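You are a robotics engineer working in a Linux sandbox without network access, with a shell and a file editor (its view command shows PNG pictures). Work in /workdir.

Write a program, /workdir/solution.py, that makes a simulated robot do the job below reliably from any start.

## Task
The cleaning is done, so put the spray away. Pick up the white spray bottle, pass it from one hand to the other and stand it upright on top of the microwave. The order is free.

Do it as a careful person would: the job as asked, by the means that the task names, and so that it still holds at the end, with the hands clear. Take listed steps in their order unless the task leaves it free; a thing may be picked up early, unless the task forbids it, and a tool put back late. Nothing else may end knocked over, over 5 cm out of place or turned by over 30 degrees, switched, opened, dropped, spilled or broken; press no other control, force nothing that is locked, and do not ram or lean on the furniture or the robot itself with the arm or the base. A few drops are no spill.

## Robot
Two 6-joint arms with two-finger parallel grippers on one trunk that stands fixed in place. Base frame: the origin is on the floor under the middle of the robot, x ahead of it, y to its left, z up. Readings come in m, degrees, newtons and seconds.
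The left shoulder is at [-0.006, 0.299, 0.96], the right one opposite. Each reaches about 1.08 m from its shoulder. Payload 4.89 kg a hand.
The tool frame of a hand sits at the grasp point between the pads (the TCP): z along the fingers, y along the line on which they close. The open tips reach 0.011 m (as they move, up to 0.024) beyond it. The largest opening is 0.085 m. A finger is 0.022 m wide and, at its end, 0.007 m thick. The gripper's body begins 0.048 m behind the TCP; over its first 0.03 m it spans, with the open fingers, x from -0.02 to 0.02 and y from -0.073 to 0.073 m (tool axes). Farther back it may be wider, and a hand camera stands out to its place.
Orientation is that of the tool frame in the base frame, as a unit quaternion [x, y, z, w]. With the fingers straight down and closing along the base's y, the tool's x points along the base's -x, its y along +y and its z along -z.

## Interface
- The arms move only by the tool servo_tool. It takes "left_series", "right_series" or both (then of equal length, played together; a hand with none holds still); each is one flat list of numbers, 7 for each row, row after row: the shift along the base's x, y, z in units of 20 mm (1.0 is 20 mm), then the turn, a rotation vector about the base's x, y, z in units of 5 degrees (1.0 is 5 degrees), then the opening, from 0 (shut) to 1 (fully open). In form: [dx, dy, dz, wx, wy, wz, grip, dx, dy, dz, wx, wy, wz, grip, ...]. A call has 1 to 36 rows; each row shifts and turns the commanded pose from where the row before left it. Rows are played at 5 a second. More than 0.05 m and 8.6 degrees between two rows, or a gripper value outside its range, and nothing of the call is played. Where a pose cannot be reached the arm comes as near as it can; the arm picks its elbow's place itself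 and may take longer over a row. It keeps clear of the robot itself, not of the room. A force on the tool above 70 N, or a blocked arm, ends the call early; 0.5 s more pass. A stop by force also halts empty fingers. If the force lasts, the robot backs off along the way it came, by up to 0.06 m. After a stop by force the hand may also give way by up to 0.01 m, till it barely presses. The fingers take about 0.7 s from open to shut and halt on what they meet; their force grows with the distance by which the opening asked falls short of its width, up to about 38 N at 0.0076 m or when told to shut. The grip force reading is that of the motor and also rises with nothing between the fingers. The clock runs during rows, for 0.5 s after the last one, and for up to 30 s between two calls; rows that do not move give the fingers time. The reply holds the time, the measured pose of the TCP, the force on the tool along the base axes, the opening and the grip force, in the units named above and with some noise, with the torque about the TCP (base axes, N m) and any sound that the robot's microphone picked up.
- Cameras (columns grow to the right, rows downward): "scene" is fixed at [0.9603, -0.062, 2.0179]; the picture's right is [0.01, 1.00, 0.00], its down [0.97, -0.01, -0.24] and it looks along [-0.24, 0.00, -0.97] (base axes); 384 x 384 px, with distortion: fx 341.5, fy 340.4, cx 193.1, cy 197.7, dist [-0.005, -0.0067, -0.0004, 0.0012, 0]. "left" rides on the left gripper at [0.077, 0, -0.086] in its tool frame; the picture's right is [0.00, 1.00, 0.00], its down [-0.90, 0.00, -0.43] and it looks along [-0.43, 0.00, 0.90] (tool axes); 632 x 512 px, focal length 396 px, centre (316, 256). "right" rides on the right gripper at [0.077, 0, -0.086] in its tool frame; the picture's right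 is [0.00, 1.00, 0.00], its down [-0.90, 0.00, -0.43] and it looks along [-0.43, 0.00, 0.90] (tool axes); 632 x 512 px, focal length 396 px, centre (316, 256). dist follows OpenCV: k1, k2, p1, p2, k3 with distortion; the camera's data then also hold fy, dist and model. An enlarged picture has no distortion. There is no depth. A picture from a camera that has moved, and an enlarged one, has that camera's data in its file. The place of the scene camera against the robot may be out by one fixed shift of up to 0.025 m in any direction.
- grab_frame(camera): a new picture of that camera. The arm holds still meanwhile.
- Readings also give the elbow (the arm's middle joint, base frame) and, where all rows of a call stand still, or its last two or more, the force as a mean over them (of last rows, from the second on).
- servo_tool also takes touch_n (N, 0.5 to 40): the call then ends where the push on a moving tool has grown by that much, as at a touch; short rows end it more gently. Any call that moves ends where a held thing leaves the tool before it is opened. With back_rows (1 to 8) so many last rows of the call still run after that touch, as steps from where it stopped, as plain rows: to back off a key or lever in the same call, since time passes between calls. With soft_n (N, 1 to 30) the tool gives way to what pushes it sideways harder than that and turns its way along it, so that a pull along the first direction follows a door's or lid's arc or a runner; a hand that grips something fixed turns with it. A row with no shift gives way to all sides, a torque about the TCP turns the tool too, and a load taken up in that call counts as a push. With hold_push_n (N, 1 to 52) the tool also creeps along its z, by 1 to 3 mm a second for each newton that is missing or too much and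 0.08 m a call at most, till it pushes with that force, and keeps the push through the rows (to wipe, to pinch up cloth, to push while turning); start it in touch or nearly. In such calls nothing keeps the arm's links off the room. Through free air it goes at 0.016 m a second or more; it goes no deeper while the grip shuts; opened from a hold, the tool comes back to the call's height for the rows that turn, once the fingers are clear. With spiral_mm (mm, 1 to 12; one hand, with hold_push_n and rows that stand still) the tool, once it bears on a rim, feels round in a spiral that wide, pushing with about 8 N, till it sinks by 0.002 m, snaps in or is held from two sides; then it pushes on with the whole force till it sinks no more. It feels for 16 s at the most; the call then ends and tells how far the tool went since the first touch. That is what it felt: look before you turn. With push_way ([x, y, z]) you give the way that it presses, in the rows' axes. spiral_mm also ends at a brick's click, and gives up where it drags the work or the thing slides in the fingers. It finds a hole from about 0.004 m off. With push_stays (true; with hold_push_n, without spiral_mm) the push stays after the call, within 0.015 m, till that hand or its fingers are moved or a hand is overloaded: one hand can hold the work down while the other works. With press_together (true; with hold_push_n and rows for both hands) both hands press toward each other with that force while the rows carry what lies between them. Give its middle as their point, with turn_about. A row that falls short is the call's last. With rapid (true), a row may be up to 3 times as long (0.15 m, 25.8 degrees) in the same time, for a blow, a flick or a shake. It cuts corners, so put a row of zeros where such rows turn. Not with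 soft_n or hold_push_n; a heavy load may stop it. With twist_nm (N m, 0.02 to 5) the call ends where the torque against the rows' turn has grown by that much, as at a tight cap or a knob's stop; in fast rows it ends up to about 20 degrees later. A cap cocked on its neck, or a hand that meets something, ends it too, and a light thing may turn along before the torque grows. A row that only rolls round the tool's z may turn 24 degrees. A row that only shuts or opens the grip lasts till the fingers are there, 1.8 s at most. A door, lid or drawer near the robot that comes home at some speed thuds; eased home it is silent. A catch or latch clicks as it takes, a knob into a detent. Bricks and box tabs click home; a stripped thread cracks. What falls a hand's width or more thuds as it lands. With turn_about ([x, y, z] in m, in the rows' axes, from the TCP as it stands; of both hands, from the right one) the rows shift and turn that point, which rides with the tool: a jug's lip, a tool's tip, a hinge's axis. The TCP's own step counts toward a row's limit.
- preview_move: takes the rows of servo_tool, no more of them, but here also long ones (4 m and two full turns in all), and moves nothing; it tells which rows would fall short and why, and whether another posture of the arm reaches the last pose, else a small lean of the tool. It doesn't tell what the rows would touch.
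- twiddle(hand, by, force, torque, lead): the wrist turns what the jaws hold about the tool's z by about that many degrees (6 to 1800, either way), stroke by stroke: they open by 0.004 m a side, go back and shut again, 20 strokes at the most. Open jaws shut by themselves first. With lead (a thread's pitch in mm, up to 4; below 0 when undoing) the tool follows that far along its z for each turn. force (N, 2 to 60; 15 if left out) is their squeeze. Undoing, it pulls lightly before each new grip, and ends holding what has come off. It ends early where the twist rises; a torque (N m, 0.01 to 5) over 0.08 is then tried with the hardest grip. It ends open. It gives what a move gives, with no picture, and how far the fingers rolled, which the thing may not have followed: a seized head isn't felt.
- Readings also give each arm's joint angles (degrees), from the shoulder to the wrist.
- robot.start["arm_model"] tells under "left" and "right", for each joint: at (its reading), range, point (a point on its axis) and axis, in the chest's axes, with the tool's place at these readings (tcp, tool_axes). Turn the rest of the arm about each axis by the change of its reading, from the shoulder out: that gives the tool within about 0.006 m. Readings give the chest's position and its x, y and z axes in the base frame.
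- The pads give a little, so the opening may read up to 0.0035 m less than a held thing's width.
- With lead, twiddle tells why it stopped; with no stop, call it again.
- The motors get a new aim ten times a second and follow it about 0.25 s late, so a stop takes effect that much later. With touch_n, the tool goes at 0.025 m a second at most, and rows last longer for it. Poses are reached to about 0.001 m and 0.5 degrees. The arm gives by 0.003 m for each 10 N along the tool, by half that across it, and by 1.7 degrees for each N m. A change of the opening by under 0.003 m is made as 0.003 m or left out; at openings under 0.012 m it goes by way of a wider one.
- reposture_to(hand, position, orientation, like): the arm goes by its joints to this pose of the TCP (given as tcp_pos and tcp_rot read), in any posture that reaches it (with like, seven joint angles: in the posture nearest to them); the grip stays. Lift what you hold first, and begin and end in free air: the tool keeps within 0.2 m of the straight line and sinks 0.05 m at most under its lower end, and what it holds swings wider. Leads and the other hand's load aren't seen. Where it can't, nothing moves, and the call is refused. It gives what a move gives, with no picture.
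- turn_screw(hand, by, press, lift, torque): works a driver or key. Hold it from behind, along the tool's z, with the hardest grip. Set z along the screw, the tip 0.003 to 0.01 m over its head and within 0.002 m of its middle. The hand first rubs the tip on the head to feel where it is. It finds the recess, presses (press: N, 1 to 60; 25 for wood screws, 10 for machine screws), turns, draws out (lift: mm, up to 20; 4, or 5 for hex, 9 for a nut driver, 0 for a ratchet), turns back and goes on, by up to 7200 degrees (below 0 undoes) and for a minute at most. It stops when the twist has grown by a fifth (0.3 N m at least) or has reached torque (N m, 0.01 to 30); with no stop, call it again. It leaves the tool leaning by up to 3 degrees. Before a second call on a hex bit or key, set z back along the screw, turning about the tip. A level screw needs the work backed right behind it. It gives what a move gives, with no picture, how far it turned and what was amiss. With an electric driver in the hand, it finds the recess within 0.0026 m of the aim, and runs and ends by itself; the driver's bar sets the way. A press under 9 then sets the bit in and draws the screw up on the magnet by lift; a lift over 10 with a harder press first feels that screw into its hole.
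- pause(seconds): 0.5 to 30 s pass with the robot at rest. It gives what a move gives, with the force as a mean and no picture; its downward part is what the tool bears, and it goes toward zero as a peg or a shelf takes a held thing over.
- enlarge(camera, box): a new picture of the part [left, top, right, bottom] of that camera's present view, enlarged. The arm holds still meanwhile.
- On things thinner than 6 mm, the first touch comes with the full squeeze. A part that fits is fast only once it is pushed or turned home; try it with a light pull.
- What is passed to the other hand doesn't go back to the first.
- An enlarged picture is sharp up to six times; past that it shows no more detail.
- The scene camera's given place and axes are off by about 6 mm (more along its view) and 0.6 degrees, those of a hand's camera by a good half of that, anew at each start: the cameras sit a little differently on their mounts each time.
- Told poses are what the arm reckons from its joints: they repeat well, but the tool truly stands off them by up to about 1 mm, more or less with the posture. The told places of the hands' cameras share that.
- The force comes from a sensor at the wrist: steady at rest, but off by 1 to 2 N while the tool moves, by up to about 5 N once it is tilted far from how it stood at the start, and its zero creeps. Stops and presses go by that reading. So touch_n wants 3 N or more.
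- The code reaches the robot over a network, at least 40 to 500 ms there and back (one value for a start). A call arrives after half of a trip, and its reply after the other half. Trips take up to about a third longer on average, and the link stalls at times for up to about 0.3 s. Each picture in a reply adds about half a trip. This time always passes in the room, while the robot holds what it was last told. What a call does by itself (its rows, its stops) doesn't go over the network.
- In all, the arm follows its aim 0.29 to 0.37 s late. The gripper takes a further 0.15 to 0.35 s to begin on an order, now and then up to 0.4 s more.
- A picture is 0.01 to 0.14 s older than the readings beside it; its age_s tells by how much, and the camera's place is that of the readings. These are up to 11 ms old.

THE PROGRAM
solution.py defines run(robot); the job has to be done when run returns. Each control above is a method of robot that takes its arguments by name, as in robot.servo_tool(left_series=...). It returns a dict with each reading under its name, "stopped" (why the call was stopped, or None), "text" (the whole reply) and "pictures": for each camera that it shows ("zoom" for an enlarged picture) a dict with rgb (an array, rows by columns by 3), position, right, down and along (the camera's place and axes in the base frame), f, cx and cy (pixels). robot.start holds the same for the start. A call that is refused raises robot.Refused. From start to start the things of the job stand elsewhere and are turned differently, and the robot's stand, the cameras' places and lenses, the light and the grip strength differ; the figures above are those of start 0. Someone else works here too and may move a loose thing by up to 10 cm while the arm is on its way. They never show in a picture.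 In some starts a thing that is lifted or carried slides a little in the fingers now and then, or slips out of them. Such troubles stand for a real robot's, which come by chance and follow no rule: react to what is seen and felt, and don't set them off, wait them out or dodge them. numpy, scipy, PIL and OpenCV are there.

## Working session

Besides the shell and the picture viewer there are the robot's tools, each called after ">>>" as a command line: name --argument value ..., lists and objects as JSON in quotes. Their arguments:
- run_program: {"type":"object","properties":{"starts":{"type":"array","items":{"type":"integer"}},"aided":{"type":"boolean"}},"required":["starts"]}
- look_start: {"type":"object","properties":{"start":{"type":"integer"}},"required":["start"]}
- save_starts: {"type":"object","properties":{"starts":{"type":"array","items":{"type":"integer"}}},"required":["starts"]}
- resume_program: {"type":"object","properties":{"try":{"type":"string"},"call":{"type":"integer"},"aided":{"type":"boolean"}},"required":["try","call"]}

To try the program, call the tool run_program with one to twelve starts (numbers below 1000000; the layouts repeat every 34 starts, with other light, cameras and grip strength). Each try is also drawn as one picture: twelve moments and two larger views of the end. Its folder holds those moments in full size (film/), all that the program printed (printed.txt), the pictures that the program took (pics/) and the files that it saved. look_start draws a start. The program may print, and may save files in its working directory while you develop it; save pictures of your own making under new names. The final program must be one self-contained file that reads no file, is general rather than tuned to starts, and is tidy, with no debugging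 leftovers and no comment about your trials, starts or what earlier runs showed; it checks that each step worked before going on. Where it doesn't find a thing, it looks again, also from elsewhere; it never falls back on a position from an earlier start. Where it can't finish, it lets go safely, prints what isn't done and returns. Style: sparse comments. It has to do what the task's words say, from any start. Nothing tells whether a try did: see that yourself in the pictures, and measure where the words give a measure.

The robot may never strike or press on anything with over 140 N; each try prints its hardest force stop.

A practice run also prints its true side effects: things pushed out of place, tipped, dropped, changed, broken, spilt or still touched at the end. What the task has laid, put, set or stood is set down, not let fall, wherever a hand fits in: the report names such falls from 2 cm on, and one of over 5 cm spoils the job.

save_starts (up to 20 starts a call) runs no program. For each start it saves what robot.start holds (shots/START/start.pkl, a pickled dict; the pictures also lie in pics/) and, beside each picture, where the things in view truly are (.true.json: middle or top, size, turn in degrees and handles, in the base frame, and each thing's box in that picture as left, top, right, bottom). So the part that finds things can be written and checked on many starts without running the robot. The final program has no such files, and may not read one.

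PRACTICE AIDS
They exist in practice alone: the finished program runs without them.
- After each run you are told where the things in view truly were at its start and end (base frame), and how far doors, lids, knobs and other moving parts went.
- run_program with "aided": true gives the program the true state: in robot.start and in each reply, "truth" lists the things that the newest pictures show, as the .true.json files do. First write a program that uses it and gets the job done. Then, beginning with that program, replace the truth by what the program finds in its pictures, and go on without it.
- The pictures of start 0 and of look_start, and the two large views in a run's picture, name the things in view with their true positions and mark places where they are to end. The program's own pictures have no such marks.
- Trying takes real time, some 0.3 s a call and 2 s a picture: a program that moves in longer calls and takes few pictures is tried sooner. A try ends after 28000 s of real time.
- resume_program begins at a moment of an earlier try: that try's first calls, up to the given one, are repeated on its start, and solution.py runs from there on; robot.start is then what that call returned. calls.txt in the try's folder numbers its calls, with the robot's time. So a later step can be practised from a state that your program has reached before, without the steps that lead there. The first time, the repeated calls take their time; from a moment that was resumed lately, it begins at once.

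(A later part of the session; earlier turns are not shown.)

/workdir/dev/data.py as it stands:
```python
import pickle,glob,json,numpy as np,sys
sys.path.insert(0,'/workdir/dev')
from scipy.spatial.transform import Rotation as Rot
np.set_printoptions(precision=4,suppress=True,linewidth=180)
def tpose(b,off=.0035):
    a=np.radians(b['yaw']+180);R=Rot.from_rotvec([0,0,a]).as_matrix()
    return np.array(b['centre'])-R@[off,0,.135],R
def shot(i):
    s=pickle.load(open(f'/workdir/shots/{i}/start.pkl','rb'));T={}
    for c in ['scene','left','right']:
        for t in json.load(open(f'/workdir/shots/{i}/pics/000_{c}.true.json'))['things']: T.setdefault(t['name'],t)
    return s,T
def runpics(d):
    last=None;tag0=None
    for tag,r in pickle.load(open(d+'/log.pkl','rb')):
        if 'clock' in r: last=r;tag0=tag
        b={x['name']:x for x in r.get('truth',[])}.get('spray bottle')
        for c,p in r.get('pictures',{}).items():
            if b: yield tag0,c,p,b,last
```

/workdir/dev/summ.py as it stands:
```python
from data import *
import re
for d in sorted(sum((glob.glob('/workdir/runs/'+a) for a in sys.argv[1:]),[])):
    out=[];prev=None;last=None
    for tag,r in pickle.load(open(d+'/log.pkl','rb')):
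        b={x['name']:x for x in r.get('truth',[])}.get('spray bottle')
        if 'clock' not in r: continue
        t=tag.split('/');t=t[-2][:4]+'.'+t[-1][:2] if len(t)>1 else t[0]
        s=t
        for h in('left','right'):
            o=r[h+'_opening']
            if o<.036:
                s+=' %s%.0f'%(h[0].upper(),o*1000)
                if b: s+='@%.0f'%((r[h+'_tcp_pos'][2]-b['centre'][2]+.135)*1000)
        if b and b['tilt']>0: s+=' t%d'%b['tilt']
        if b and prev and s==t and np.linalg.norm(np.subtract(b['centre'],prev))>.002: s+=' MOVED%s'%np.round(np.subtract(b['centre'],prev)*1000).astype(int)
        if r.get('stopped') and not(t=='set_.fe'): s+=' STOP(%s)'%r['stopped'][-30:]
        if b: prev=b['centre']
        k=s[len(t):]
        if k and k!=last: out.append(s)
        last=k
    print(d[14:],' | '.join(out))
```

>>> run_program --starts '[14,16,17,18,19,20,21,23,24,25,27,29]' --aided true

```text
start 14: the program ran to its end; ended at 61 s after 25 calls; force stops 0; side effects: none; picture: runs/009_start14/film.png
truly, at the start (base frame, m): spray bottle middle [0.43, 0.11, 0.895], turned 47.0 degrees; microwave top top [0.815, -0.221, 1.03], turned -135.0 degrees; microwave power dial middle [0.546, -0.197, 0.954], turned to 180.0 degrees (shut 0.0, open 180.0)
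truly, at the end (base frame, m): spray bottle middle [0.83, -0.212, 1.165], turned -160.0 degrees; microwave top top [0.815, -0.221, 1.03], turned -135.0 degrees; spray bottle trigger middle [0.865, -0.199, 1.255], turned to -0.0 degrees (shut 0.0, open 20.0); microwave power dial middle [0.546, -0.197, 0.954], turned to 180.0 degrees (shut 0.0, open 180.0); microwave door middle [0.728, -0.054, 0.901], turned to 0.0 degrees (shut 0.0, open 100.0); microwave timer dial middle [0.546, -0.197, 0.857], turned to 0.0 degrees (shut 0.0, open 300.0)
truly, parts that move: microwave power dial turns from 0 (shut) to 180 (open) degrees: 180 at the start, 180 to 180 on the way, 180 at the end; microwave door turns from 0 (shut) to 100 (open) degrees: 0 at the start, 0 to 0 on the way, 0 at the end; lunch box lid turns from 0 (shut) to 105 (open) degrees: -0 at the start, -0 to -0 on the way, -0 at the end; microwave timer dial turns from 0 (shut) to 300 (open) degrees: 0 at the start, 0 to 0 on the way, 0 at the end; spray bottle trigger turns from 0 (shut) to 20 (open) degrees: -0 at the start, -0 to -0 on the way, -0 at the end; microwave turntable turns from 0 (shut) to 90 (open) degrees: 0 at the start, 0 to 0 on the way, 0 at the end
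Done: the bottle stands on the microwave.

start 16: the program ran to its end; ended at 60 s after 25 calls; force stops 0; side effects: none; picture: runs/009_start16/film.png
truly, at the start (base frame, m): spray bottle middle [0.587, 0.236, 0.895], turned 14.0 degrees; microwave top top [0.815, -0.221, 1.03], turned -135.0 degrees; spray bottle trigger middle [0.551, 0.227, 0.985], turned to -0.0 degrees (shut 0.0, open 20.0); microwave power dial middle [0.546, -0.197, 0.954], turned to 180.0 degrees (shut 0.0, open 180.0)
truly, at the end (base frame, m): spray bottle middle [0.831, -0.221, 1.165], turned -160.0 degrees; microwave top top [0.815, -0.221, 1.03], turned -135.0 degrees; spray bottle trigger middle [0.866, -0.208, 1.255], turned to -0.0 degrees (shut 0.0, open 20.0); microwave power dial middle [0.546, -0.197, 0.954], turned to 180.0 degrees (shut 0.0, open 180.0); microwave door middle [0.728, -0.054, 0.901], turned to 0.0 degrees (shut 0.0, open 100.0); microwave timer dial middle [0.546, -0.197, 0.857], turned to 0.0 degrees (shut 0.0, open 300.0); microwave turntable middle [0.839, -0.177, 0.808], turned to 0.0 degrees (shut 0.0, open 90.0)
truly, parts that move: spray bottle trigger turns from 0 (shut) to 20 (open) degrees: -0 at the start, -0 to -0 on the way, -0 at the end; microwave power dial turns from 0 (shut) to 180 (open) degrees: 180 at the start, 180 to 180 on the way, 180 at the end; lunch box lid turns from 0 (shut) to 105 (open) degrees: -0 at the start, -0 to -0 on the way, -0 at the end; microwave door turns from 0 (shut) to 100 (open) degrees: 0 at the start, 0 to 0 on the way, 0 at the end; microwave timer dial turns from 0 (shut) to 300 (open) degrees: 0 at the start, 0 to 0 on the way, 0 at the end; microwave turntable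 turns from 0 (shut) to 90 (open) degrees: 0 at the start, 0 to 0 on the way, 0 at the end
Done: the bottle stands on the microwave.

start 17: the program ran to its end; ended at 73 s after 35 calls; force stops 0; side effects: none; picture: runs/009_start17/film.png
truly, at the start (base frame, m): spray bottle middle [0.536, 0.137, 0.895], turned 165.0 degrees; microwave top top [0.85, -0.185, 1.03], turned -135.0 degrees; microwave power dial middle [0.581, -0.162, 0.954], turned to 180.0 degrees (shut 0.0, open 180.0); spray bottle trigger middle [0.572, 0.128, 0.985], turned to -0.0 degrees (shut 0.0, open 20.0)
truly, at the end (base frame, m): spray bottle middle [0.848, -0.191, 1.165], turned -161.0 degrees; microwave top top [0.85, -0.185, 1.03], turned -135.0 degrees; spray bottle trigger middle [0.882, -0.179, 1.255], turned to -0.0 degrees (shut 0.0, open 20.0); microwave power dial middle [0.581, -0.162, 0.954], turned to 180.0 degrees (shut 0.0, open 180.0); microwave timer dial middle [0.581, -0.162, 0.857], turned to 0.0 degrees (shut 0.0, open 300.0); microwave door middle [0.763, -0.019, 0.901], turned to 0.0 degrees (shut 0.0, open 100.0)
truly, parts that move: microwave power dial turns from 0 (shut) to 180 (open) degrees: 180 at the start, 180 to 180 on the way, 180 at the end; spray bottle trigger turns from 0 (shut) to 20 (open) degrees: -0 at the start, -0 to -0 on the way, -0 at the end; microwave door turns from 0 (shut) to 100 (open) degrees: 0 at the start, 0 to 0 on the way, 0 at the end; microwave timer dial turns from 0 (shut) to 300 (open) degrees: 0 at the start, 0 to 0 on the way, 0 at the end; lunch box lid turns from 0 (shut) to 105 (open) degrees: -0 at the start, -0 to -0 on the way, -0 at the end; microwave turntable turns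 from 0 (shut) to 90 (open) degrees: 0 at the start, 0 to 0 on the way, 0 at the end
The bottle slipped out; looking for it again.
Done: the bottle stands on the microwave.

start 18: the program ran to its end; ended at 55 s after 25 calls; force stops 0; side effects: none; picture: runs/009_start18/film.png
truly, at the start (base frame, m): spray bottle middle [0.618, 0.022, 0.895], turned -46.0 degrees; microwave top top [0.815, -0.221, 1.03], turned -135.0 degrees; spray bottle trigger middle [0.592, 0.048, 0.985], turned to -0.0 degrees (shut 0.0, open 20.0); microwave power dial middle [0.546, -0.197, 0.954], turned to 180.0 degrees (shut 0.0, open 180.0)
truly, at the end (base frame, m): spray bottle middle [0.844, -0.226, 1.165], turned -161.0 degrees; microwave top top [0.815, -0.221, 1.03], turned -135.0 degrees; spray bottle trigger middle [0.879, -0.214, 1.255], turned to -0.0 degrees (shut 0.0, open 20.0); microwave power dial middle [0.546, -0.197, 0.954], turned to 180.0 degrees (shut 0.0, open 180.0); microwave door middle [0.728, -0.054, 0.901], turned to 0.0 degrees (shut 0.0, open 100.0); microwave timer dial middle [0.546, -0.197, 0.857], turned to 0.0 degrees (shut 0.0, open 300.0)
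truly, parts that move: spray bottle trigger turns from 0 (shut) to 20 (open) degrees: -0 at the start, -0 to -0 on the way, -0 at the end; microwave power dial turns from 0 (shut) to 180 (open) degrees: 180 at the start, 180 to 180 on the way, 180 at the end; microwave door turns from 0 (shut) to 100 (open) degrees: 0 at the start, 0 to 0 on the way, 0 at the end; microwave timer dial turns from 0 (shut) to 300 (open) degrees: 0 at the start, 0 to 0 on the way, 0 at the end; microwave turntable turns from 0 (shut) to 90 (open) degrees: 0 at the start, 0 to 0 on the way, 0 at the end; lunch box lid turns from 0 (shut) to 105 (open) degrees: -0 at the start, -0 to -0 on the way, -0 at the end
Done: the bottle stands on the microwave.

start 19: the program ran to its end; ended at 55 s after 25 calls; force stops 0; side effects: none; picture: runs/009_start19/film.png
truly, at the start (base frame, m): spray bottle middle [0.551, 0.2, 0.895], turned 155.0 degrees; microwave top top [0.85, -0.185, 1.03], turned -135.0 degrees; spray bottle trigger middle [0.584, 0.185, 0.985], turned to -0.0 degrees (shut 0.0, open 20.0); microwave power dial middle [0.581, -0.162, 0.954], turned to 180.0 degrees (shut 0.0, open 180.0)
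truly, at the end (base frame, m): spray bottle middle [0.856, -0.208, 1.165], turned -164.0 degrees; microwave top top [0.85, -0.185, 1.03], turned -135.0 degrees; spray bottle trigger middle [0.891, -0.198, 1.255], turned to -0.0 degrees (shut 0.0, open 20.0); microwave power dial middle [0.581, -0.162, 0.954], turned to 180.0 degrees (shut 0.0, open 180.0); microwave timer dial middle [0.581, -0.162, 0.857], turned to 0.0 degrees (shut 0.0, open 300.0); microwave door middle [0.763, -0.019, 0.901], turned to 0.0 degrees (shut 0.0, open 100.0)
truly, parts that move: spray bottle trigger turns from 0 (shut) to 20 (open) degrees: -0 at the start, -0 to -0 on the way, -0 at the end; microwave power dial turns from 0 (shut) to 180 (open) degrees: 180 at the start, 180 to 180 on the way, 180 at the end; microwave door turns from 0 (shut) to 100 (open) degrees: 0 at the start, 0 to 0 on the way, 0 at the end; lunch box lid turns from 0 (shut) to 105 (open) degrees: -0 at the start, -0 to -0 on the way, -0 at the end; microwave timer dial turns from 0 (shut) to 300 (open) degrees: 0 at the start, 0 to 0 on the way, 0 at the end; microwave turntable turns from 0 (shut) to 90 (open) degrees: 0 at the start, 0 to 0 on the way, 0 at the end
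Done: the bottle stands on the microwave.

start 20: the program ran to its end; ended at 52 s after 25 calls; force stops 0; side effects: none; picture: runs/009_start20/film.png
truly, at the start (base frame, m): spray bottle middle [0.648, 0.032, 0.895], turned -137.0 degrees; microwave top top [0.815, -0.221, 1.03], turned -135.0 degrees; microwave power dial middle [0.546, -0.197, 0.954], turned to 180.0 degrees (shut 0.0, open 180.0); microwave timer dial middle [0.546, -0.197, 0.857], turned to 0.0 degrees (shut 0.0, open 300.0)
truly, at the end (base frame, m): spray bottle middle [0.832, -0.208, 1.165], turned -160.0 degrees; microwave top top [0.815, -0.221, 1.03], turned -135.0 degrees; spray bottle trigger middle [0.867, -0.196, 1.255], turned to -0.0 degrees (shut 0.0, open 20.0); microwave power dial middle [0.546, -0.197, 0.954], turned to 180.0 degrees (shut 0.0, open 180.0); microwave door middle [0.728, -0.054, 0.901], turned to 0.0 degrees (shut 0.0, open 100.0); microwave timer dial middle [0.546, -0.197, 0.857], turned to 0.0 degrees (shut 0.0, open 300.0); microwave turntable middle [0.839, -0.177, 0.808], turned to 0.0 degrees (shut 0.0, open 90.0)
truly, parts that move: microwave power dial turns from 0 (shut) to 180 (open) degrees: 180 at the start, 180 to 180 on the way, 180 at the end; microwave timer dial turns from 0 (shut) to 300 (open) degrees: 0 at the start, 0 to 0 on the way, 0 at the end; spray bottle trigger turns from 0 (shut) to 20 (open) degrees: -0 at the start, -0 to -0 on the way, -0 at the end; microwave door turns from 0 (shut) to 100 (open) degrees: 0 at the start, 0 to 0 on the way, 0 at the end; lunch box lid turns from 0 (shut) to 105 (open) degrees: -0 at the start, -0 to -0 on the way, -0 at the end; microwave turntable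 turns from 0 (shut) to 90 (open) degrees: 0 at the start, 0 to 0 on the way, 0 at the end
Done: the bottle stands on the microwave.

start 21: the program ran to its end; ended at 57 s after 25 calls; force stops 0; side effects: none; picture: runs/009_start21/film.png
truly, at the start (base frame, m): spray bottle middle [0.665, 0.297, 0.895], turned 160.0 degrees; microwave top top [0.85, -0.186, 1.03], turned -135.0 degrees
truly, at the end (base frame, m): spray bottle middle [0.868, -0.185, 1.165], turned -158.0 degrees; microwave top top [0.85, -0.186, 1.03], turned -135.0 degrees; spray bottle trigger middle [0.902, -0.171, 1.255], turned to -0.0 degrees (shut 0.0, open 20.0); microwave power dial middle [0.581, -0.162, 0.954], turned to 180.0 degrees (shut 0.0, open 180.0); microwave door middle [0.763, -0.019, 0.901], turned to 0.0 degrees (shut 0.0, open 100.0); microwave timer dial middle [0.581, -0.162, 0.857], turned to 0.0 degrees (shut 0.0, open 300.0)
truly, parts that move: spray bottle trigger turns from 0 (shut) to 20 (open) degrees: -0 at the start, -0 to -0 on the way, -0 at the end; microwave power dial turns from 0 (shut) to 180 (open) degrees: 180 at the start, 180 to 180 on the way, 180 at the end; microwave door turns from 0 (shut) to 100 (open) degrees: 0 at the start, 0 to 0 on the way, 0 at the end; lunch box lid turns from 0 (shut) to 105 (open) degrees: -0 at the start, -0 to -0 on the way, -0 at the end; microwave timer dial turns from 0 (shut) to 300 (open) degrees: 0 at the start, 0 to 0 on the way, 0 at the end; microwave turntable turns from 0 (shut) to 90 (open) degrees: 0 at the start, 0 to 0 on the way, 0 at the end
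Done: the bottle stands on the microwave.

start 23: the program ran to its end; ended at 60 s after 25 calls; force stops 0; side effects: none; picture: runs/009_start23/film.png
truly, at the start (base frame, m): spray bottle middle [0.492, 0.123, 0.895], turned 42.0 degrees; microwave top top [0.886, -0.15, 1.03], turned -135.0 degrees; spray bottle trigger middle [0.464, 0.098, 0.985], turned to -0.0 degrees (shut 0.0, open 20.0); microwave power dial middle [0.617, -0.127, 0.954], turned to 180.0 degrees (shut 0.0, open 180.0)
truly, at the end (base frame, m): spray bottle middle [0.868, -0.146, 1.165], turned -161.0 degrees; microwave top top [0.886, -0.15, 1.03], turned -135.0 degrees; spray bottle trigger middle [0.903, -0.134, 1.255], turned to -0.0 degrees (shut 0.0, open 20.0); microwave power dial middle [0.617, -0.127, 0.954], turned to 180.0 degrees (shut 0.0, open 180.0); microwave timer dial middle [0.617, -0.127, 0.857], turned to 0.0 degrees (shut 0.0, open 300.0); microwave door middle [0.798, 0.016, 0.901], turned to 0.0 degrees (shut 0.0, open 100.0)
truly, parts that move: spray bottle trigger turns from 0 (shut) to 20 (open) degrees: -0 at the start, -0 to -0 on the way, -0 at the end; microwave power dial turns from 0 (shut) to 180 (open) degrees: 180 at the start, 180 to 180 on the way, 180 at the end; microwave timer dial turns from 0 (shut) to 300 (open) degrees: 0 at the start, 0 to 0 on the way, 0 at the end; microwave door turns from 0 (shut) to 100 (open) degrees: 0 at the start, 0 to 0 on the way, 0 at the end; lunch box lid turns from 0 (shut) to 105 (open) degrees: -0 at the start, -0 to -0 on the way, -0 at the end; microwave turntable turns from 0 (shut) to 90 (open) degrees: 0 at the start, 0 to 0 on the way, 0 at the end
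Done: the bottle stands on the microwave.

start 24: the program ran to its end; ended at 52 s after 25 calls; force stops 0; side effects: none; picture: runs/009_start24/film.png
truly, at the start (base frame, m): spray bottle middle [0.718, 0.166, 0.895], turned 140.0 degrees; microwave top top [0.886, -0.15, 1.03], turned -135.0 degrees; microwave power dial middle [0.617, -0.126, 0.954], turned to 180.0 degrees (shut 0.0, open 180.0)
truly, at the end (base frame, m): spray bottle middle [0.885, -0.14, 1.165], turned -159.0 degrees; microwave top top [0.886, -0.15, 1.03], turned -135.0 degrees; spray bottle trigger middle [0.919, -0.127, 1.255], turned to -0.0 degrees (shut 0.0, open 20.0); microwave power dial middle [0.617, -0.126, 0.954], turned to 180.0 degrees (shut 0.0, open 180.0); microwave timer dial middle [0.617, -0.126, 0.857], turned to 0.0 degrees (shut 0.0, open 300.0); microwave door middle [0.798, 0.017, 0.901], turned to 0.0 degrees (shut 0.0, open 100.0)
truly, parts that move: microwave power dial turns from 0 (shut) to 180 (open) degrees: 180 at the start, 180 to 180 on the way, 180 at the end; spray bottle trigger turns from 0 (shut) to 20 (open) degrees: -0 at the start, -0 to -0 on the way, -0 at the end; microwave door turns from 0 (shut) to 100 (open) degrees: 0 at the start, 0 to 0 on the way, 0 at the end; lunch box lid turns from 0 (shut) to 105 (open) degrees: -0 at the start, -0 to -0 on the way, -0 at the end; microwave timer dial turns from 0 (shut) to 300 (open) degrees: 0 at the start, 0 to 0 on the way, 0 at the end; microwave turntable turns from 0 (shut) to 90 (open) degrees: 0 at the start, 0 to 0 on the way, 0 at the end
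Done: the bottle stands on the microwave.

start 25: the program ran to its end; ended at 59 s after 25 calls; force stops 0; side effects: none; picture: runs/009_start25/film.png
truly, at the start (base frame, m): spray bottle middle [0.518, 0.16, 0.895], turned -51.0 degrees; microwave top top [0.85, -0.186, 1.03], turned -135.0 degrees; spray bottle trigger middle [0.495, 0.188, 0.985], turned to -0.0 degrees (shut 0.0, open 20.0); microwave power dial middle [0.581, -0.162, 0.954], turned to 180.0 degrees (shut 0.0, open 180.0)
truly, at the end (base frame, m): spray bottle middle [0.885, -0.167, 1.165], turned -159.0 degrees; microwave top top [0.85, -0.186, 1.03], turned -135.0 degrees; spray bottle trigger middle [0.92, -0.154, 1.255], turned to -0.0 degrees (shut 0.0, open 20.0); microwave power dial middle [0.581, -0.162, 0.954], turned to 180.0 degrees (shut 0.0, open 180.0); microwave door middle [0.763, -0.019, 0.901], turned to 0.0 degrees (shut 0.0, open 100.0); microwave timer dial middle [0.581, -0.162, 0.857], turned to 0.0 degrees (shut 0.0, open 300.0); microwave turntable middle [0.874, -0.142, 0.808], turned to 0.0 degrees (shut 0.0, open 90.0)
truly, parts that move: spray bottle trigger turns from 0 (shut) to 20 (open) degrees: -0 at the start, -0 to -0 on the way, -0 at the end; microwave power dial turns from 0 (shut) to 180 (open) degrees: 180 at the start, 180 to 180 on the way, 180 at the end; microwave door turns from 0 (shut) to 100 (open) degrees: 0 at the start, 0 to 0 on the way, 0 at the end; microwave timer dial turns from 0 (shut) to 300 (open) degrees: 0 at the start, 0 to 0 on the way, 0 at the end; microwave turntable turns from 0 (shut) to 90 (open) degrees: 0 at the start, 0 to 0 on the way, 0 at the end
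Done: the bottle stands on the microwave.

start 27: the program ran to its end; ended at 55 s after 25 calls; force stops 0; side effects: none; picture: runs/009_start27/film.png
truly, at the start (base frame, m): spray bottle middle [0.685, 0.261, 0.895], turned -167.0 degrees; microwave top top [0.85, -0.185, 1.03], turned -135.0 degrees; microwave power dial middle [0.581, -0.162, 0.954], turned to 180.0 degrees (shut 0.0, open 180.0)
truly, at the end (base frame, m): spray bottle middle [0.859, -0.184, 1.165], turned -165.0 degrees; microwave top top [0.85, -0.185, 1.03], turned -135.0 degrees; spray bottle trigger middle [0.894, -0.175, 1.255], turned to -0.0 degrees (shut 0.0, open 20.0); microwave power dial middle [0.581, -0.162, 0.954], turned to 180.0 degrees (shut 0.0, open 180.0); microwave timer dial middle [0.581, -0.162, 0.857], turned to 0.0 degrees (shut 0.0, open 300.0); microwave door middle [0.763, -0.019, 0.901], turned to 0.0 degrees (shut 0.0, open 100.0)
truly, parts that move: microwave power dial turns from 0 (shut) to 180 (open) degrees: 180 at the start, 180 to 180 on the way, 180 at the end; lunch box lid turns from 0 (shut) to 105 (open) degrees: -0 at the start, -0 to -0 on the way, -0 at the end; microwave door turns from 0 (shut) to 100 (open) degrees: 0 at the start, 0 to 0 on the way, 0 at the end; microwave timer dial turns from 0 (shut) to 300 (open) degrees: 0 at the start, 0 to 0 on the way, 0 at the end; spray bottle trigger turns from 0 (shut) to 20 (open) degrees: -0 at the start, -0 to -0 on the way, -0 at the end; microwave turntable turns from 0 (shut) to 90 (open) degrees: 0 at the start, 0 to 0 on the way, 0 at the end
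Done: the bottle stands on the microwave.

start 29: the program ran to its end; ended at 54 s after 25 calls; force stops 0; side effects: none; picture: runs/009_start29/film.png
truly, at the start (base frame, m): spray bottle middle [0.706, 0.042, 0.895], turned 128.0 degrees; microwave top top [0.815, -0.221, 1.03], turned -135.0 degrees; microwave power dial middle [0.546, -0.197, 0.954], turned to 180.0 degrees (shut 0.0, open 180.0)
truly, at the end (base frame, m): spray bottle middle [0.804, -0.232, 1.165], turned -160.0 degrees; microwave top top [0.815, -0.221, 1.03], turned -135.0 degrees; spray bottle trigger middle [0.839, -0.219, 1.255], turned to -0.0 degrees (shut 0.0, open 20.0); microwave power dial middle [0.546, -0.197, 0.954], turned to 180.0 degrees (shut 0.0, open 180.0); microwave timer dial middle [0.546, -0.197, 0.857], turned to 0.0 degrees (shut 0.0, open 300.0); microwave door middle [0.728, -0.054, 0.901], turned to 0.0 degrees (shut 0.0, open 100.0)
truly, parts that move: microwave power dial turns from 0 (shut) to 180 (open) degrees: 180 at the start, 180 to 180 on the way, 180 at the end; spray bottle trigger turns from 0 (shut) to 20 (open) degrees: -0 at the start, -0 to -0 on the way, -0 at the end; microwave door turns from 0 (shut) to 100 (open) degrees: 0 at the start, 0 to 0 on the way, 0 at the end; microwave timer dial turns from 0 (shut) to 300 (open) degrees: 0 at the start, 0 to 0 on the way, 0 at the end; lunch box lid turns from 0 (shut) to 105 (open) degrees: -0 at the start, -0 to -0 on the way, -0 at the end; microwave turntable turns from 0 (shut) to 90 (open) degrees: 0 at the start, 0 to 0 on the way, 0 at the end
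Done: the bottle stands on the microwave.
```

```bash
cd /workdir; python3 dev/summ.py '009*'
```

```text
009_start14 pick.fi L24@253 | hand.mo L24@254 | hand.mo L24@253 | hand.fi L24@253 R30@192 | hand.fi R30@192
009_start16 pick.fi L24@253 | pick.mo L24@253 t2 | pres.mo L24@254 t2 | hand.mo L24@253 t2 | hand.fi L24@253 R31@188 t2 | hand.fi R31@188 t2 | set_.fe R31@188 t1 | rele.fi MOVED[-2 -2 -1]
009_start17 pick.fi L24@252 | pick.mo L0@325 STOP(d pose is now the measured one) | pick.fi L24@253 | pick.mo L24@254 t1 | hand.fi L24@254 R31@190 t1 | hand.fi R31@189 t1 | set_.mo R30@194 | set_.mo R30@195
009_start18 pick.fi L24@252 | pick.mo L24@252 t1 | pres.mo L24@253 | hand.mo L24@252 | hand.fi L24@253 R30@194 | hand.fi R30@194 | set_.mo R30@193 | set_.mo R30@194 | set_.fe R30@193
009_start19 pick.fi L24@252 t1 | pick.mo L24@253 t2 | pres.mo L24@253 t3 | hand.fi L24@253 R30@195 t3 | hand.fi R30@195 t3 | set_.mo R30@195 t2 | set_.mo R30@194 t2 | set_.fe R30@195 t2 | rele.fi MOVED[-6 -1 -1]
009_start20 pick.fi L24@253 t1 | pick.mo L24@252 | pres.mo L24@253 | hand.fi L24@252 R30@194 | hand.fi R30@194 t1 | set_.mo R30@194
009_start21 pick.fi L24@253 | pick.mo L24@254 | pres.mo L24@253 | hand.fi L24@253 R30@190 t1 | hand.fi R30@196 | hand.mo R30@195 | set_.mo R30@198 | set_.mo R30@199 | set_.fe R30@198 | rele.fi MOVED[-3  4  0]
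009_start23 pick.fi L24@253 | pres.mo L24@254 | hand.mo L24@253 | hand.fi L24@253 R30@196 | hand.fi R30@196 | set_.mo R30@196 t1
009_start24 pick.fi L24@253 t1 | hand.fi L24@253 R29@196 | hand.fi R29@196 t1 | set_.fe R29@196
009_start25 pick.fi L24@254 | pick.mo L24@254 t1 | pres.mo L24@253 t1 | hand.mo L24@254 t1 | hand.fi L24@254 R31@189 t1 | hand.fi R31@189 t1 | set_.mo R31@188 t1 | set_.mo R31@189 t1 | set_.fe R31@188
009_start27 pick.fi L24@254 | pick.mo L24@254 t1 | pres.mo L24@261 t2 | hand.fi L24@261 R30@191 t2 | hand.fi R30@191 t2 | set_.mo R30@197 | set_.fe R29@197 | rele.fi t1 | rele.mo MOVED[0 2 0]
009_start29 pick.fi L24@252 t1 | pick.mo L24@253 t1 | pres.mo L24@252 | hand.fi L24@252 R30@190 | hand.fi R30@190 | set_.mo R30@193
```

>>> run_program --starts '[30,31,33,41,42,43,44,45,46,47,48,49]' --aided true

```text
start 30: the program ran to its end; ended at 51 s after 25 calls; force stops 0; side effects: none; picture: runs/010_start30/film.png
truly, at the start (base frame, m): spray bottle middle [0.72, 0.281, 0.895], turned -62.0 degrees; microwave top top [0.85, -0.186, 1.03], turned -135.0 degrees; microwave power dial middle [0.581, -0.162, 0.954], turned to 180.0 degrees (shut 0.0, open 180.0)
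truly, at the end (base frame, m): spray bottle middle [0.845, -0.186, 1.165], turned -160.0 degrees; microwave top top [0.85, -0.186, 1.03], turned -135.0 degrees; spray bottle trigger middle [0.879, -0.173, 1.255], turned to -0.0 degrees (shut 0.0, open 20.0); microwave power dial middle [0.581, -0.162, 0.954], turned to 180.0 degrees (shut 0.0, open 180.0); microwave timer dial middle [0.581, -0.162, 0.857], turned to 0.0 degrees (shut 0.0, open 300.0); microwave door middle [0.763, -0.019, 0.901], turned to 0.0 degrees (shut 0.0, open 100.0)
truly, parts that move: microwave power dial turns from 0 (shut) to 180 (open) degrees: 180 at the start, 180 to 180 on the way, 180 at the end; lunch box lid turns from 0 (shut) to 105 (open) degrees: -0 at the start, -0 to -0 on the way, -0 at the end; microwave door turns from 0 (shut) to 100 (open) degrees: 0 at the start, 0 to 0 on the way, 0 at the end; spray bottle trigger turns from 0 (shut) to 20 (open) degrees: -0 at the start, -0 to -0 on the way, -0 at the end; microwave turntable turns from 0 (shut) to 90 (open) degrees: 0 at the start, 0 to 0 on the way, 0 at the end; microwave timer dial turns from 0 (shut) to 300 (open) degrees: 0 at the start, 0 to 0 on the way, 0 at the end
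Done: the bottle stands on the microwave.

start 31: the program ran to its end; ended at 51 s after 25 calls; force stops 0; side effects: none; picture: runs/010_start31/film.png
truly, at the start (base frame, m): spray bottle middle [0.684, 0.231, 0.895], turned -86.0 degrees; microwave top top [0.85, -0.186, 1.03], turned -135.0 degrees
truly, at the end (base frame, m): spray bottle middle [0.861, -0.171, 1.165], turned -168.0 degrees; microwave top top [0.85, -0.186, 1.03], turned -135.0 degrees; spray bottle trigger middle [0.897, -0.164, 1.255], turned to -0.0 degrees (shut 0.0, open 20.0); microwave power dial middle [0.581, -0.162, 0.954], turned to 180.0 degrees (shut 0.0, open 180.0); microwave door middle [0.763, -0.019, 0.901], turned to 0.0 degrees (shut 0.0, open 100.0); microwave timer dial middle [0.581, -0.162, 0.857], turned to 0.0 degrees (shut 0.0, open 300.0)
truly, parts that move: spray bottle trigger turns from 0 (shut) to 20 (open) degrees: -0 at the start, -0 to -0 on the way, -0 at the end; microwave power dial turns from 0 (shut) to 180 (open) degrees: 180 at the start, 180 to 180 on the way, 180 at the end; microwave door turns from 0 (shut) to 100 (open) degrees: 0 at the start, 0 to 0 on the way, 0 at the end; lunch box lid turns from 0 (shut) to 105 (open) degrees: -0 at the start, -0 to -0 on the way, -0 at the end; microwave timer dial turns from 0 (shut) to 300 (open) degrees: 0 at the start, 0 to 0 on the way, 0 at the end; microwave turntable turns from 0 (shut) to 90 (open) degrees: 0 at the start, 0 to 0 on the way, 0 at the end
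Done: the bottle stands on the microwave.

start 33: the program ran to its end; ended at 57 s after 25 calls; force stops 0; side effects: none; picture: runs/010_start33/film.png
truly, at the start (base frame, m): spray bottle middle [0.733, 0.15, 0.895], turned -60.0 degrees; microwave top top [0.815, -0.221, 1.03], turned -135.0 degrees
truly, at the end (base frame, m): spray bottle middle [0.814, -0.211, 1.165], turned -161.0 degrees; microwave top top [0.815, -0.221, 1.03], turned -135.0 degrees; spray bottle trigger middle [0.848, -0.199, 1.255], turned to -0.0 degrees (shut 0.0, open 20.0); microwave power dial middle [0.546, -0.197, 0.954], turned to 180.0 degrees (shut 0.0, open 180.0); microwave timer dial middle [0.546, -0.197, 0.857], turned to 0.0 degrees (shut 0.0, open 300.0); microwave door middle [0.728, -0.054, 0.901], turned to 0.0 degrees (shut 0.0, open 100.0)
truly, parts that move: spray bottle trigger turns from 0 (shut) to 20 (open) degrees: -0 at the start, -0 to -0 on the way, -0 at the end; microwave door turns from 0 (shut) to 100 (open) degrees: 0 at the start, 0 to 0 on the way, 0 at the end; microwave power dial turns from 0 (shut) to 180 (open) degrees: 180 at the start, 180 to 180 on the way, 180 at the end; lunch box lid turns from 0 (shut) to 105 (open) degrees: -0 at the start, -0 to -0 on the way, -0 at the end; microwave turntable turns from 0 (shut) to 90 (open) degrees: 0 at the start, 0 to 0 on the way, 0 at the end; microwave timer dial turns from 0 (shut) to 300 (open) degrees: 0 at the start, 0 to 0 on the way, 0 at the end
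Done: the bottle stands on the microwave.

start 41: the program ran to its end; ended at 66 s after 25 calls; force stops 0; side effects: none; picture: runs/010_start41/film.png
truly, at the start (base frame, m): spray bottle middle [0.664, 0.12, 0.895], turned 37.0 degrees; microwave top top [0.815, -0.221, 1.03], turned -135.0 degrees; spray bottle trigger middle [0.635, 0.098, 0.985], turned to -0.0 degrees (shut 0.0, open 20.0); microwave power dial middle [0.546, -0.197, 0.954], turned to 180.0 degrees (shut 0.0, open 180.0)
truly, at the end (base frame, m): spray bottle middle [0.807, -0.217, 1.165], turned -160.0 degrees; microwave top top [0.815, -0.221, 1.03], turned -135.0 degrees; spray bottle trigger middle [0.842, -0.205, 1.255], turned to -0.0 degrees (shut 0.0, open 20.0); microwave power dial middle [0.546, -0.197, 0.954], turned to 180.0 degrees (shut 0.0, open 180.0); microwave timer dial middle [0.546, -0.197, 0.857], turned to 0.0 degrees (shut 0.0, open 300.0); microwave door middle [0.728, -0.054, 0.901], turned to 0.0 degrees (shut 0.0, open 100.0)
truly, parts that move: spray bottle trigger turns from 0 (shut) to 20 (open) degrees: -0 at the start, -0 to -0 on the way, -0 at the end; microwave power dial turns from 0 (shut) to 180 (open) degrees: 180 at the start, 180 to 180 on the way, 180 at the end; microwave door turns from 0 (shut) to 100 (open) degrees: 0 at the start, 0 to 0 on the way, 0 at the end; lunch box lid turns from 0 (shut) to 105 (open) degrees: -0 at the start, -0 to -0 on the way, -0 at the end; microwave timer dial turns from 0 (shut) to 300 (open) degrees: 0 at the start, 0 to 0 on the way, 0 at the end; microwave turntable turns from 0 (shut) to 90 (open) degrees: 0 at the start, 0 to 0 on the way, 0 at the end
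Done: the bottle stands on the microwave.

start 42: the program ran to its end; ended at 55 s after 25 calls; force stops 0; side effects: none; picture: runs/010_start42/film.png
truly, at the start (base frame, m): spray bottle middle [0.635, 0.247, 0.895], turned 136.0 degrees; microwave top top [0.85, -0.185, 1.03], turned -135.0 degrees; spray bottle trigger middle [0.662, 0.222, 0.985], turned to -0.0 degrees (shut 0.0, open 20.0); microwave power dial middle [0.581, -0.162, 0.954], turned to 180.0 degrees (shut 0.0, open 180.0)
truly, at the end (base frame, m): spray bottle middle [0.872, -0.166, 1.165], turned -160.0 degrees; microwave top top [0.85, -0.185, 1.03], turned -135.0 degrees; spray bottle trigger middle [0.906, -0.154, 1.255], turned to -0.0 degrees (shut 0.0, open 20.0); microwave power dial middle [0.581, -0.162, 0.954], turned to 180.0 degrees (shut 0.0, open 180.0); microwave door middle [0.763, -0.019, 0.901], turned to 0.0 degrees (shut 0.0, open 100.0); microwave timer dial middle [0.581, -0.162, 0.857], turned to 0.0 degrees (shut 0.0, open 300.0); microwave turntable middle [0.874, -0.142, 0.808], turned to 0.0 degrees (shut 0.0, open 90.0)
truly, parts that move: spray bottle trigger turns from 0 (shut) to 20 (open) degrees: -0 at the start, -0 to -0 on the way, -0 at the end; microwave power dial turns from 0 (shut) to 180 (open) degrees: 180 at the start, 180 to 180 on the way, 180 at the end; microwave door turns from 0 (shut) to 100 (open) degrees: 0 at the start, 0 to 0 on the way, 0 at the end; lunch box lid turns from 0 (shut) to 105 (open) degrees: -0 at the start, -0 to -0 on the way, -0 at the end; microwave timer dial turns from 0 (shut) to 300 (open) degrees: 0 at the start, 0 to 0 on the way, 0 at the end; microwave turntable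 turns from 0 (shut) to 90 (open) degrees: 0 at the start, 0 to 0 on the way, 0 at the end
Done: the bottle stands on the microwave.

start 43: the program ran to its end; ended at 52 s after 25 calls; force stops 0; side effects: none; picture: runs/010_start43/film.png
truly, at the start (base frame, m): spray bottle middle [0.548, 0.199, 0.895], turned -82.0 degrees; microwave top top [0.815, -0.221, 1.03], turned -135.0 degrees; spray bottle trigger middle [0.543, 0.235, 0.985], turned to -0.0 degrees (shut 0.0, open 20.0)
truly, at the end (base frame, m): spray bottle middle [0.82, -0.231, 1.165], turned -160.0 degrees; microwave top top [0.815, -0.221, 1.03], turned -135.0 degrees; spray bottle trigger middle [0.854, -0.218, 1.255], turned to -0.0 degrees (shut 0.0, open 20.0); microwave power dial middle [0.546, -0.197, 0.954], turned to 180.0 degrees (shut 0.0, open 180.0); microwave timer dial middle [0.546, -0.197, 0.857], turned to 0.0 degrees (shut 0.0, open 300.0); microwave door middle [0.728, -0.054, 0.901], turned to 0.0 degrees (shut 0.0, open 100.0)
truly, parts that move: spray bottle trigger turns from 0 (shut) to 20 (open) degrees: -0 at the start, -0 to -0 on the way, -0 at the end; microwave power dial turns from 0 (shut) to 180 (open) degrees: 180 at the start, 180 to 180 on the way, 180 at the end; microwave door turns from 0 (shut) to 100 (open) degrees: 0 at the start, 0 to 0 on the way, 0 at the end; lunch box lid turns from 0 (shut) to 105 (open) degrees: -0 at the start, -0 to -0 on the way, -0 at the end; microwave timer dial turns from 0 (shut) to 300 (open) degrees: 0 at the start, 0 to 0 on the way, 0 at the end; microwave turntable turns from 0 (shut) to 90 (open) degrees: 0 at the start, 0 to 0 on the way, 0 at the end
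Done: the bottle stands on the microwave.

start 44: the program ran to its end; ended at 69 s after 35 calls; force stops 0; side effects: none; picture: runs/010_start44/film.png
truly, at the start (base frame, m): spray bottle middle [0.715, 0.282, 0.895], turned -67.0 degrees; microwave top top [0.85, -0.186, 1.03], turned -135.0 degrees; microwave power dial middle [0.581, -0.162, 0.954], turned to 180.0 degrees (shut 0.0, open 180.0)
truly, at the end (base frame, m): spray bottle middle [0.852, -0.172, 1.165], turned -160.0 degrees; microwave top top [0.85, -0.186, 1.03], turned -135.0 degrees; spray bottle trigger middle [0.887, -0.16, 1.255], turned to -0.0 degrees (shut 0.0, open 20.0); microwave power dial middle [0.581, -0.162, 0.954], turned to 180.0 degrees (shut 0.0, open 180.0); microwave timer dial middle [0.581, -0.162, 0.857], turned to 0.0 degrees (shut 0.0, open 300.0); microwave door middle [0.763, -0.019, 0.901], turned to 0.0 degrees (shut 0.0, open 100.0)
truly, parts that move: microwave power dial turns from 0 (shut) to 180 (open) degrees: 180 at the start, 180 to 180 on the way, 180 at the end; lunch box lid turns from 0 (shut) to 105 (open) degrees: -0 at the start, -0 to -0 on the way, -0 at the end; microwave door turns from 0 (shut) to 100 (open) degrees: 0 at the start, 0 to 0 on the way, 0 at the end; microwave timer dial turns from 0 (shut) to 300 (open) degrees: 0 at the start, 0 to 0 on the way, 0 at the end; spray bottle trigger turns from 0 (shut) to 20 (open) degrees: -0 at the start, -0 to -0 on the way, -0 at the end; microwave turntable turns from 0 (shut) to 90 (open) degrees: 0 at the start, 0 to 0 on the way, 0 at the end
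The bottle slipped out; looking for it again.
Done: the bottle stands on the microwave.

start 45: the program ran to its end; ended at 52 s after 25 calls; force stops 0; side effects: none; picture: runs/010_start45/film.png
truly, at the start (base frame, m): spray bottle middle [0.735, 0.1, 0.895], turned -113.0 degrees; microwave top top [0.815, -0.221, 1.03], turned -135.0 degrees; microwave power dial middle [0.546, -0.197, 0.954], turned to 180.0 degrees (shut 0.0, open 180.0)
truly, at the end (base frame, m): spray bottle middle [0.812, -0.207, 1.165], turned -161.0 degrees; microwave top top [0.815, -0.221, 1.03], turned -135.0 degrees; spray bottle trigger middle [0.847, -0.195, 1.255], turned to -0.0 degrees (shut 0.0, open 20.0); microwave power dial middle [0.546, -0.197, 0.954], turned to 180.0 degrees (shut 0.0, open 180.0); microwave timer dial middle [0.546, -0.197, 0.857], turned to 0.0 degrees (shut 0.0, open 300.0); microwave door middle [0.728, -0.054, 0.901], turned to 0.0 degrees (shut 0.0, open 100.0)
truly, parts that move: microwave power dial turns from 0 (shut) to 180 (open) degrees: 180 at the start, 180 to 180 on the way, 180 at the end; spray bottle trigger turns from 0 (shut) to 20 (open) degrees: -0 at the start, -0 to -0 on the way, -0 at the end; microwave door turns from 0 (shut) to 100 (open) degrees: 0 at the start, 0 to 0 on the way, 0 at the end; lunch box lid turns from 0 (shut) to 105 (open) degrees: -0 at the start, -0 to -0 on the way, -0 at the end; microwave timer dial turns from 0 (shut) to 300 (open) degrees: 0 at the start, 0 to 0 on the way, 0 at the end; microwave turntable turns from 0 (shut) to 90 (open) degrees: 0 at the start, 0 to 0 on the way, 0 at the end
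Done: the bottle stands on the microwave.

start 46: the program ran to its end; ended at 53 s after 25 calls; force stops 0; side effects: none; picture: runs/010_start46/film.png
truly, at the start (base frame, m): spray bottle middle [0.69, 0.093, 0.895], turned 136.0 degrees; microwave top top [0.85, -0.185, 1.03], turned -135.0 degrees; microwave power dial middle [0.581, -0.162, 0.954], turned to 180.0 degrees (shut 0.0, open 180.0); spray bottle trigger middle [0.716, 0.067, 0.985], turned to -0.0 degrees (shut 0.0, open 20.0)
truly, at the end (base frame, m): spray bottle middle [0.842, -0.194, 1.165], turned -160.0 degrees; microwave top top [0.85, -0.185, 1.03], turned -135.0 degrees; spray bottle trigger middle [0.877, -0.182, 1.255], turned to -0.0 degrees (shut 0.0, open 20.0); microwave power dial middle [0.581, -0.162, 0.954], turned to 180.0 degrees (shut 0.0, open 180.0); microwave timer dial middle [0.581, -0.162, 0.857], turned to 0.0 degrees (shut 0.0, open 300.0); microwave door middle [0.763, -0.019, 0.901], turned to 0.0 degrees (shut 0.0, open 100.0)
truly, parts that move: microwave power dial turns from 0 (shut) to 180 (open) degrees: 180 at the start, 180 to 180 on the way, 180 at the end; spray bottle trigger turns from 0 (shut) to 20 (open) degrees: -0 at the start, -0 to -0 on the way, -0 at the end; microwave door turns from 0 (shut) to 100 (open) degrees: 0 at the start, 0 to 0 on the way, 0 at the end; lunch box lid turns from 0 (shut) to 105 (open) degrees: -0 at the start, -0 to -0 on the way, -0 at the end; microwave timer dial turns from 0 (shut) to 300 (open) degrees: 0 at the start, 0 to 0 on the way, 0 at the end; microwave turntable turns from 0 (shut) to 90 (open) degrees: 0 at the start, 0 to 0 on the way, 0 at the end
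Done: the bottle stands on the microwave.

start 47: the program ran to its end; ended at 59 s after 25 calls; force stops 0; side effects: none; picture: runs/010_start47/film.png
truly, at the start (base frame, m): spray bottle middle [0.711, 0.353, 0.895], turned 25.0 degrees; microwave top top [0.85, -0.186, 1.03], turned -135.0 degrees; microwave power dial middle [0.581, -0.162, 0.954], turned to 180.0 degrees (shut 0.0, open 180.0)
truly, at the end (base frame, m): spray bottle middle [0.887, -0.171, 1.165], turned -161.0 degrees; microwave top top [0.85, -0.186, 1.03], turned -135.0 degrees; spray bottle trigger middle [0.922, -0.159, 1.255], turned to -0.0 degrees (shut 0.0, open 20.0); microwave power dial middle [0.581, -0.162, 0.954], turned to 180.0 degrees (shut 0.0, open 180.0); microwave door middle [0.763, -0.019, 0.901], turned to 0.0 degrees (shut 0.0, open 100.0); microwave timer dial middle [0.581, -0.162, 0.857], turned to 0.0 degrees (shut 0.0, open 300.0); microwave turntable middle [0.874, -0.142, 0.808], turned to 0.0 degrees (shut 0.0, open 90.0)
truly, parts that move: microwave power dial turns from 0 (shut) to 180 (open) degrees: 180 at the start, 180 to 180 on the way, 180 at the end; lunch box lid turns from 0 (shut) to 105 (open) degrees: -0 at the start, -0 to -0 on the way, -0 at the end; microwave door turns from 0 (shut) to 100 (open) degrees: 0 at the start, 0 to 0 on the way, 0 at the end; microwave timer dial turns from 0 (shut) to 300 (open) degrees: 0 at the start, 0 to 0 on the way, 0 at the end; spray bottle trigger turns from 0 (shut) to 20 (open) degrees: -0 at the start, -0 to -0 on the way, -0 at the end; microwave turntable turns from 0 (shut) to 90 (open) degrees: 0 at the start, 0 to 0 on the way, 0 at the end
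Done: the bottle stands on the microwave.

start 48: the program ran to its end; ended at 61 s after 25 calls; force stops 0; side effects: none; picture: runs/010_start48/film.png
truly, at the start (base frame, m): spray bottle middle [0.43, 0.11, 0.895], turned 47.0 degrees; microwave top top [0.815, -0.221, 1.03], turned -135.0 degrees; spray bottle trigger middle [0.404, 0.083, 0.985], turned to -0.0 degrees (shut 0.0, open 20.0)
truly, at the end (base frame, m): spray bottle middle [0.837, -0.218, 1.165], turned -160.0 degrees; microwave top top [0.815, -0.221, 1.03], turned -135.0 degrees; spray bottle trigger middle [0.871, -0.205, 1.255], turned to -0.0 degrees (shut 0.0, open 20.0); microwave power dial middle [0.546, -0.197, 0.954], turned to 180.0 degrees (shut 0.0, open 180.0); microwave door middle [0.728, -0.054, 0.901], turned to 0.0 degrees (shut 0.0, open 100.0); microwave timer dial middle [0.546, -0.197, 0.857], turned to 0.0 degrees (shut 0.0, open 300.0); microwave turntable middle [0.839, -0.177, 0.808], turned to 0.0 degrees (shut 0.0, open 90.0)
truly, parts that move: spray bottle trigger turns from 0 (shut) to 20 (open) degrees: -0 at the start, -0 to -0 on the way, -0 at the end; microwave power dial turns from 0 (shut) to 180 (open) degrees: 180 at the start, 180 to 180 on the way, 180 at the end; microwave door turns from 0 (shut) to 100 (open) degrees: 0 at the start, 0 to 0 on the way, 0 at the end; lunch box lid turns from 0 (shut) to 105 (open) degrees: -0 at the start, -0 to -0 on the way, -0 at the end; microwave timer dial turns from 0 (shut) to 300 (open) degrees: 0 at the start, 0 to 0 on the way, 0 at the end; microwave turntable turns from 0 (shut) to 90 (open) degrees: 0 at the start, 0 to 0 on the way, 0 at the end
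Done: the bottle stands on the microwave.

start 49: the program ran to its end; ended at 58 s after 25 calls; force stops 0; side effects: none; picture: runs/010_start49/film.png
truly, at the start (base frame, m): spray bottle middle [0.617, 0.001, 0.895], turned -54.0 degrees; microwave top top [0.815, -0.221, 1.03], turned -135.0 degrees; spray bottle trigger middle [0.595, 0.03, 0.985], turned to -0.0 degrees (shut 0.0, open 20.0)
truly, at the end (base frame, m): spray bottle middle [0.812, -0.215, 1.165], turned -161.0 degrees; microwave top top [0.815, -0.221, 1.03], turned -135.0 degrees; spray bottle trigger middle [0.846, -0.203, 1.255], turned to -0.0 degrees (shut 0.0, open 20.0); microwave power dial middle [0.546, -0.197, 0.954], turned to 180.0 degrees (shut 0.0, open 180.0); microwave timer dial middle [0.546, -0.197, 0.857], turned to 0.0 degrees (shut 0.0, open 300.0); microwave door middle [0.728, -0.054, 0.901], turned to 0.0 degrees (shut 0.0, open 100.0)
truly, parts that move: spray bottle trigger turns from 0 (shut) to 20 (open) degrees: -0 at the start, -0 to -0 on the way, -0 at the end; microwave door turns from 0 (shut) to 100 (open) degrees: 0 at the start, 0 to 0 on the way, 0 at the end; microwave power dial turns from 0 (shut) to 180 (open) degrees: 180 at the start, 180 to 180 on the way, 180 at the end; microwave timer dial turns from 0 (shut) to 300 (open) degrees: 0 at the start, 0 to 0 on the way, 0 at the end; lunch box lid turns from 0 (shut) to 105 (open) degrees: -0 at the start, -0 to -0 on the way, -0 at the end; microwave turntable turns from 0 (shut) to 90 (open) degrees: 0 at the start, 0 to 0 on the way, 0 at the end
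Done: the bottle stands on the microwave.
```

```bash
cd /workdir; python3 dev/summ.py '010*' | sed 's/STOP([^)]*)/STOP/g; s/ | / /g'
```

```text
010_start30 pick.fi L24@252 hand.mo L24@253 hand.mo L24@252 hand.fi L24@252 R30@190 hand.fi R30@191 hand.mo R30@190
010_start31 pick.fi L24@253 t1 pick.mo L24@253 pres.mo L24@259 t1 hand.fi L24@259 R30@196 t1 hand.fi R30@197 t1 set_.mo R29@198
010_start33 pick.fi L24@253 t1 hand.fi L24@253 R30@190 t1 hand.fi R30@190 t1 set_.mo R30@190
010_start41 pick.fi L24@253 t1 pres.mo L24@255 t1 hand.mo L24@256 t1 hand.fi L24@255 R30@190 t1 hand.fi R30@190 t1 set_.mo R30@191 t1 set_.fe R30@190 t1 rele.fi MOVED[-1 -2  0]
010_start42 pick.fi L24@253 hand.fi L24@253 R30@192 hand.fi R30@191 set_.mo R30@192 set_.fe R30@191
010_start43 pick.fi L24@253 hand.fi L24@253 R30@193 hand.fi R30@192 hand.mo R30@193 set_.mo R30@192 set_.mo R30@193
010_start44 pick.fi L24@253 pick.mo L0@342 t1 STOP rise.mo MOVED[-1 -2  0] pick.fi L24@253 pick.mo L24@256 t1 pres.mo L24@261 t1 hand.fi L24@261 R30@194 t1 hand.fi R30@195 t1 set_.mo R30@194
010_start45 pick.fi L24@253 pick.mo L24@254 t1 pres.mo L24@259 t1 hand.fi L24@259 R30@191 t1 hand.fi R30@191 t1 set_.mo R30@194 t1 set_.mo R30@195 t1 set_.fe R30@194 t1
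010_start46 pick.fi L24@253 t1 pick.mo L24@253 pres.mo L24@253 t1 hand.fi L24@253 R30@193 t1 hand.fi R30@194 t1 set_.fe R30@194
010_start47 pick.fi L24@254 pick.mo L24@282 t1 pres.mo L24@281 t1 hand.mo L24@282 t1 hand.fi L24@282 R30@194 t1 hand.fi R30@194 t1 set_.mo R30@196 t1 set_.mo R30@197 t1 set_.fe R30@197
010_start48 pick.fi L24@253 t1 pick.mo L24@260 t1 pres.mo L24@259 t1 hand.mo L24@260 t1 hand.fi L24@260 R30@191 t1 hand.fi R30@190 t1 set_.mo R30@191 t1 set_.fe R30@190 t1 rele.fi MOVED[ 1 -2  0]
010_start49 pick.fi L24@253 t1 pres.mo L24@259 t2 hand.fi L24@259 R30@192 t2 hand.fi R30@192 t1 hand.mo R30@193 t1 set_.mo R30@198 t1 set_.mo R30@197 t1 set_.fe R30@198 t1 rele.fi t1 rele.mo MOVED[ 1 -3  0]
```

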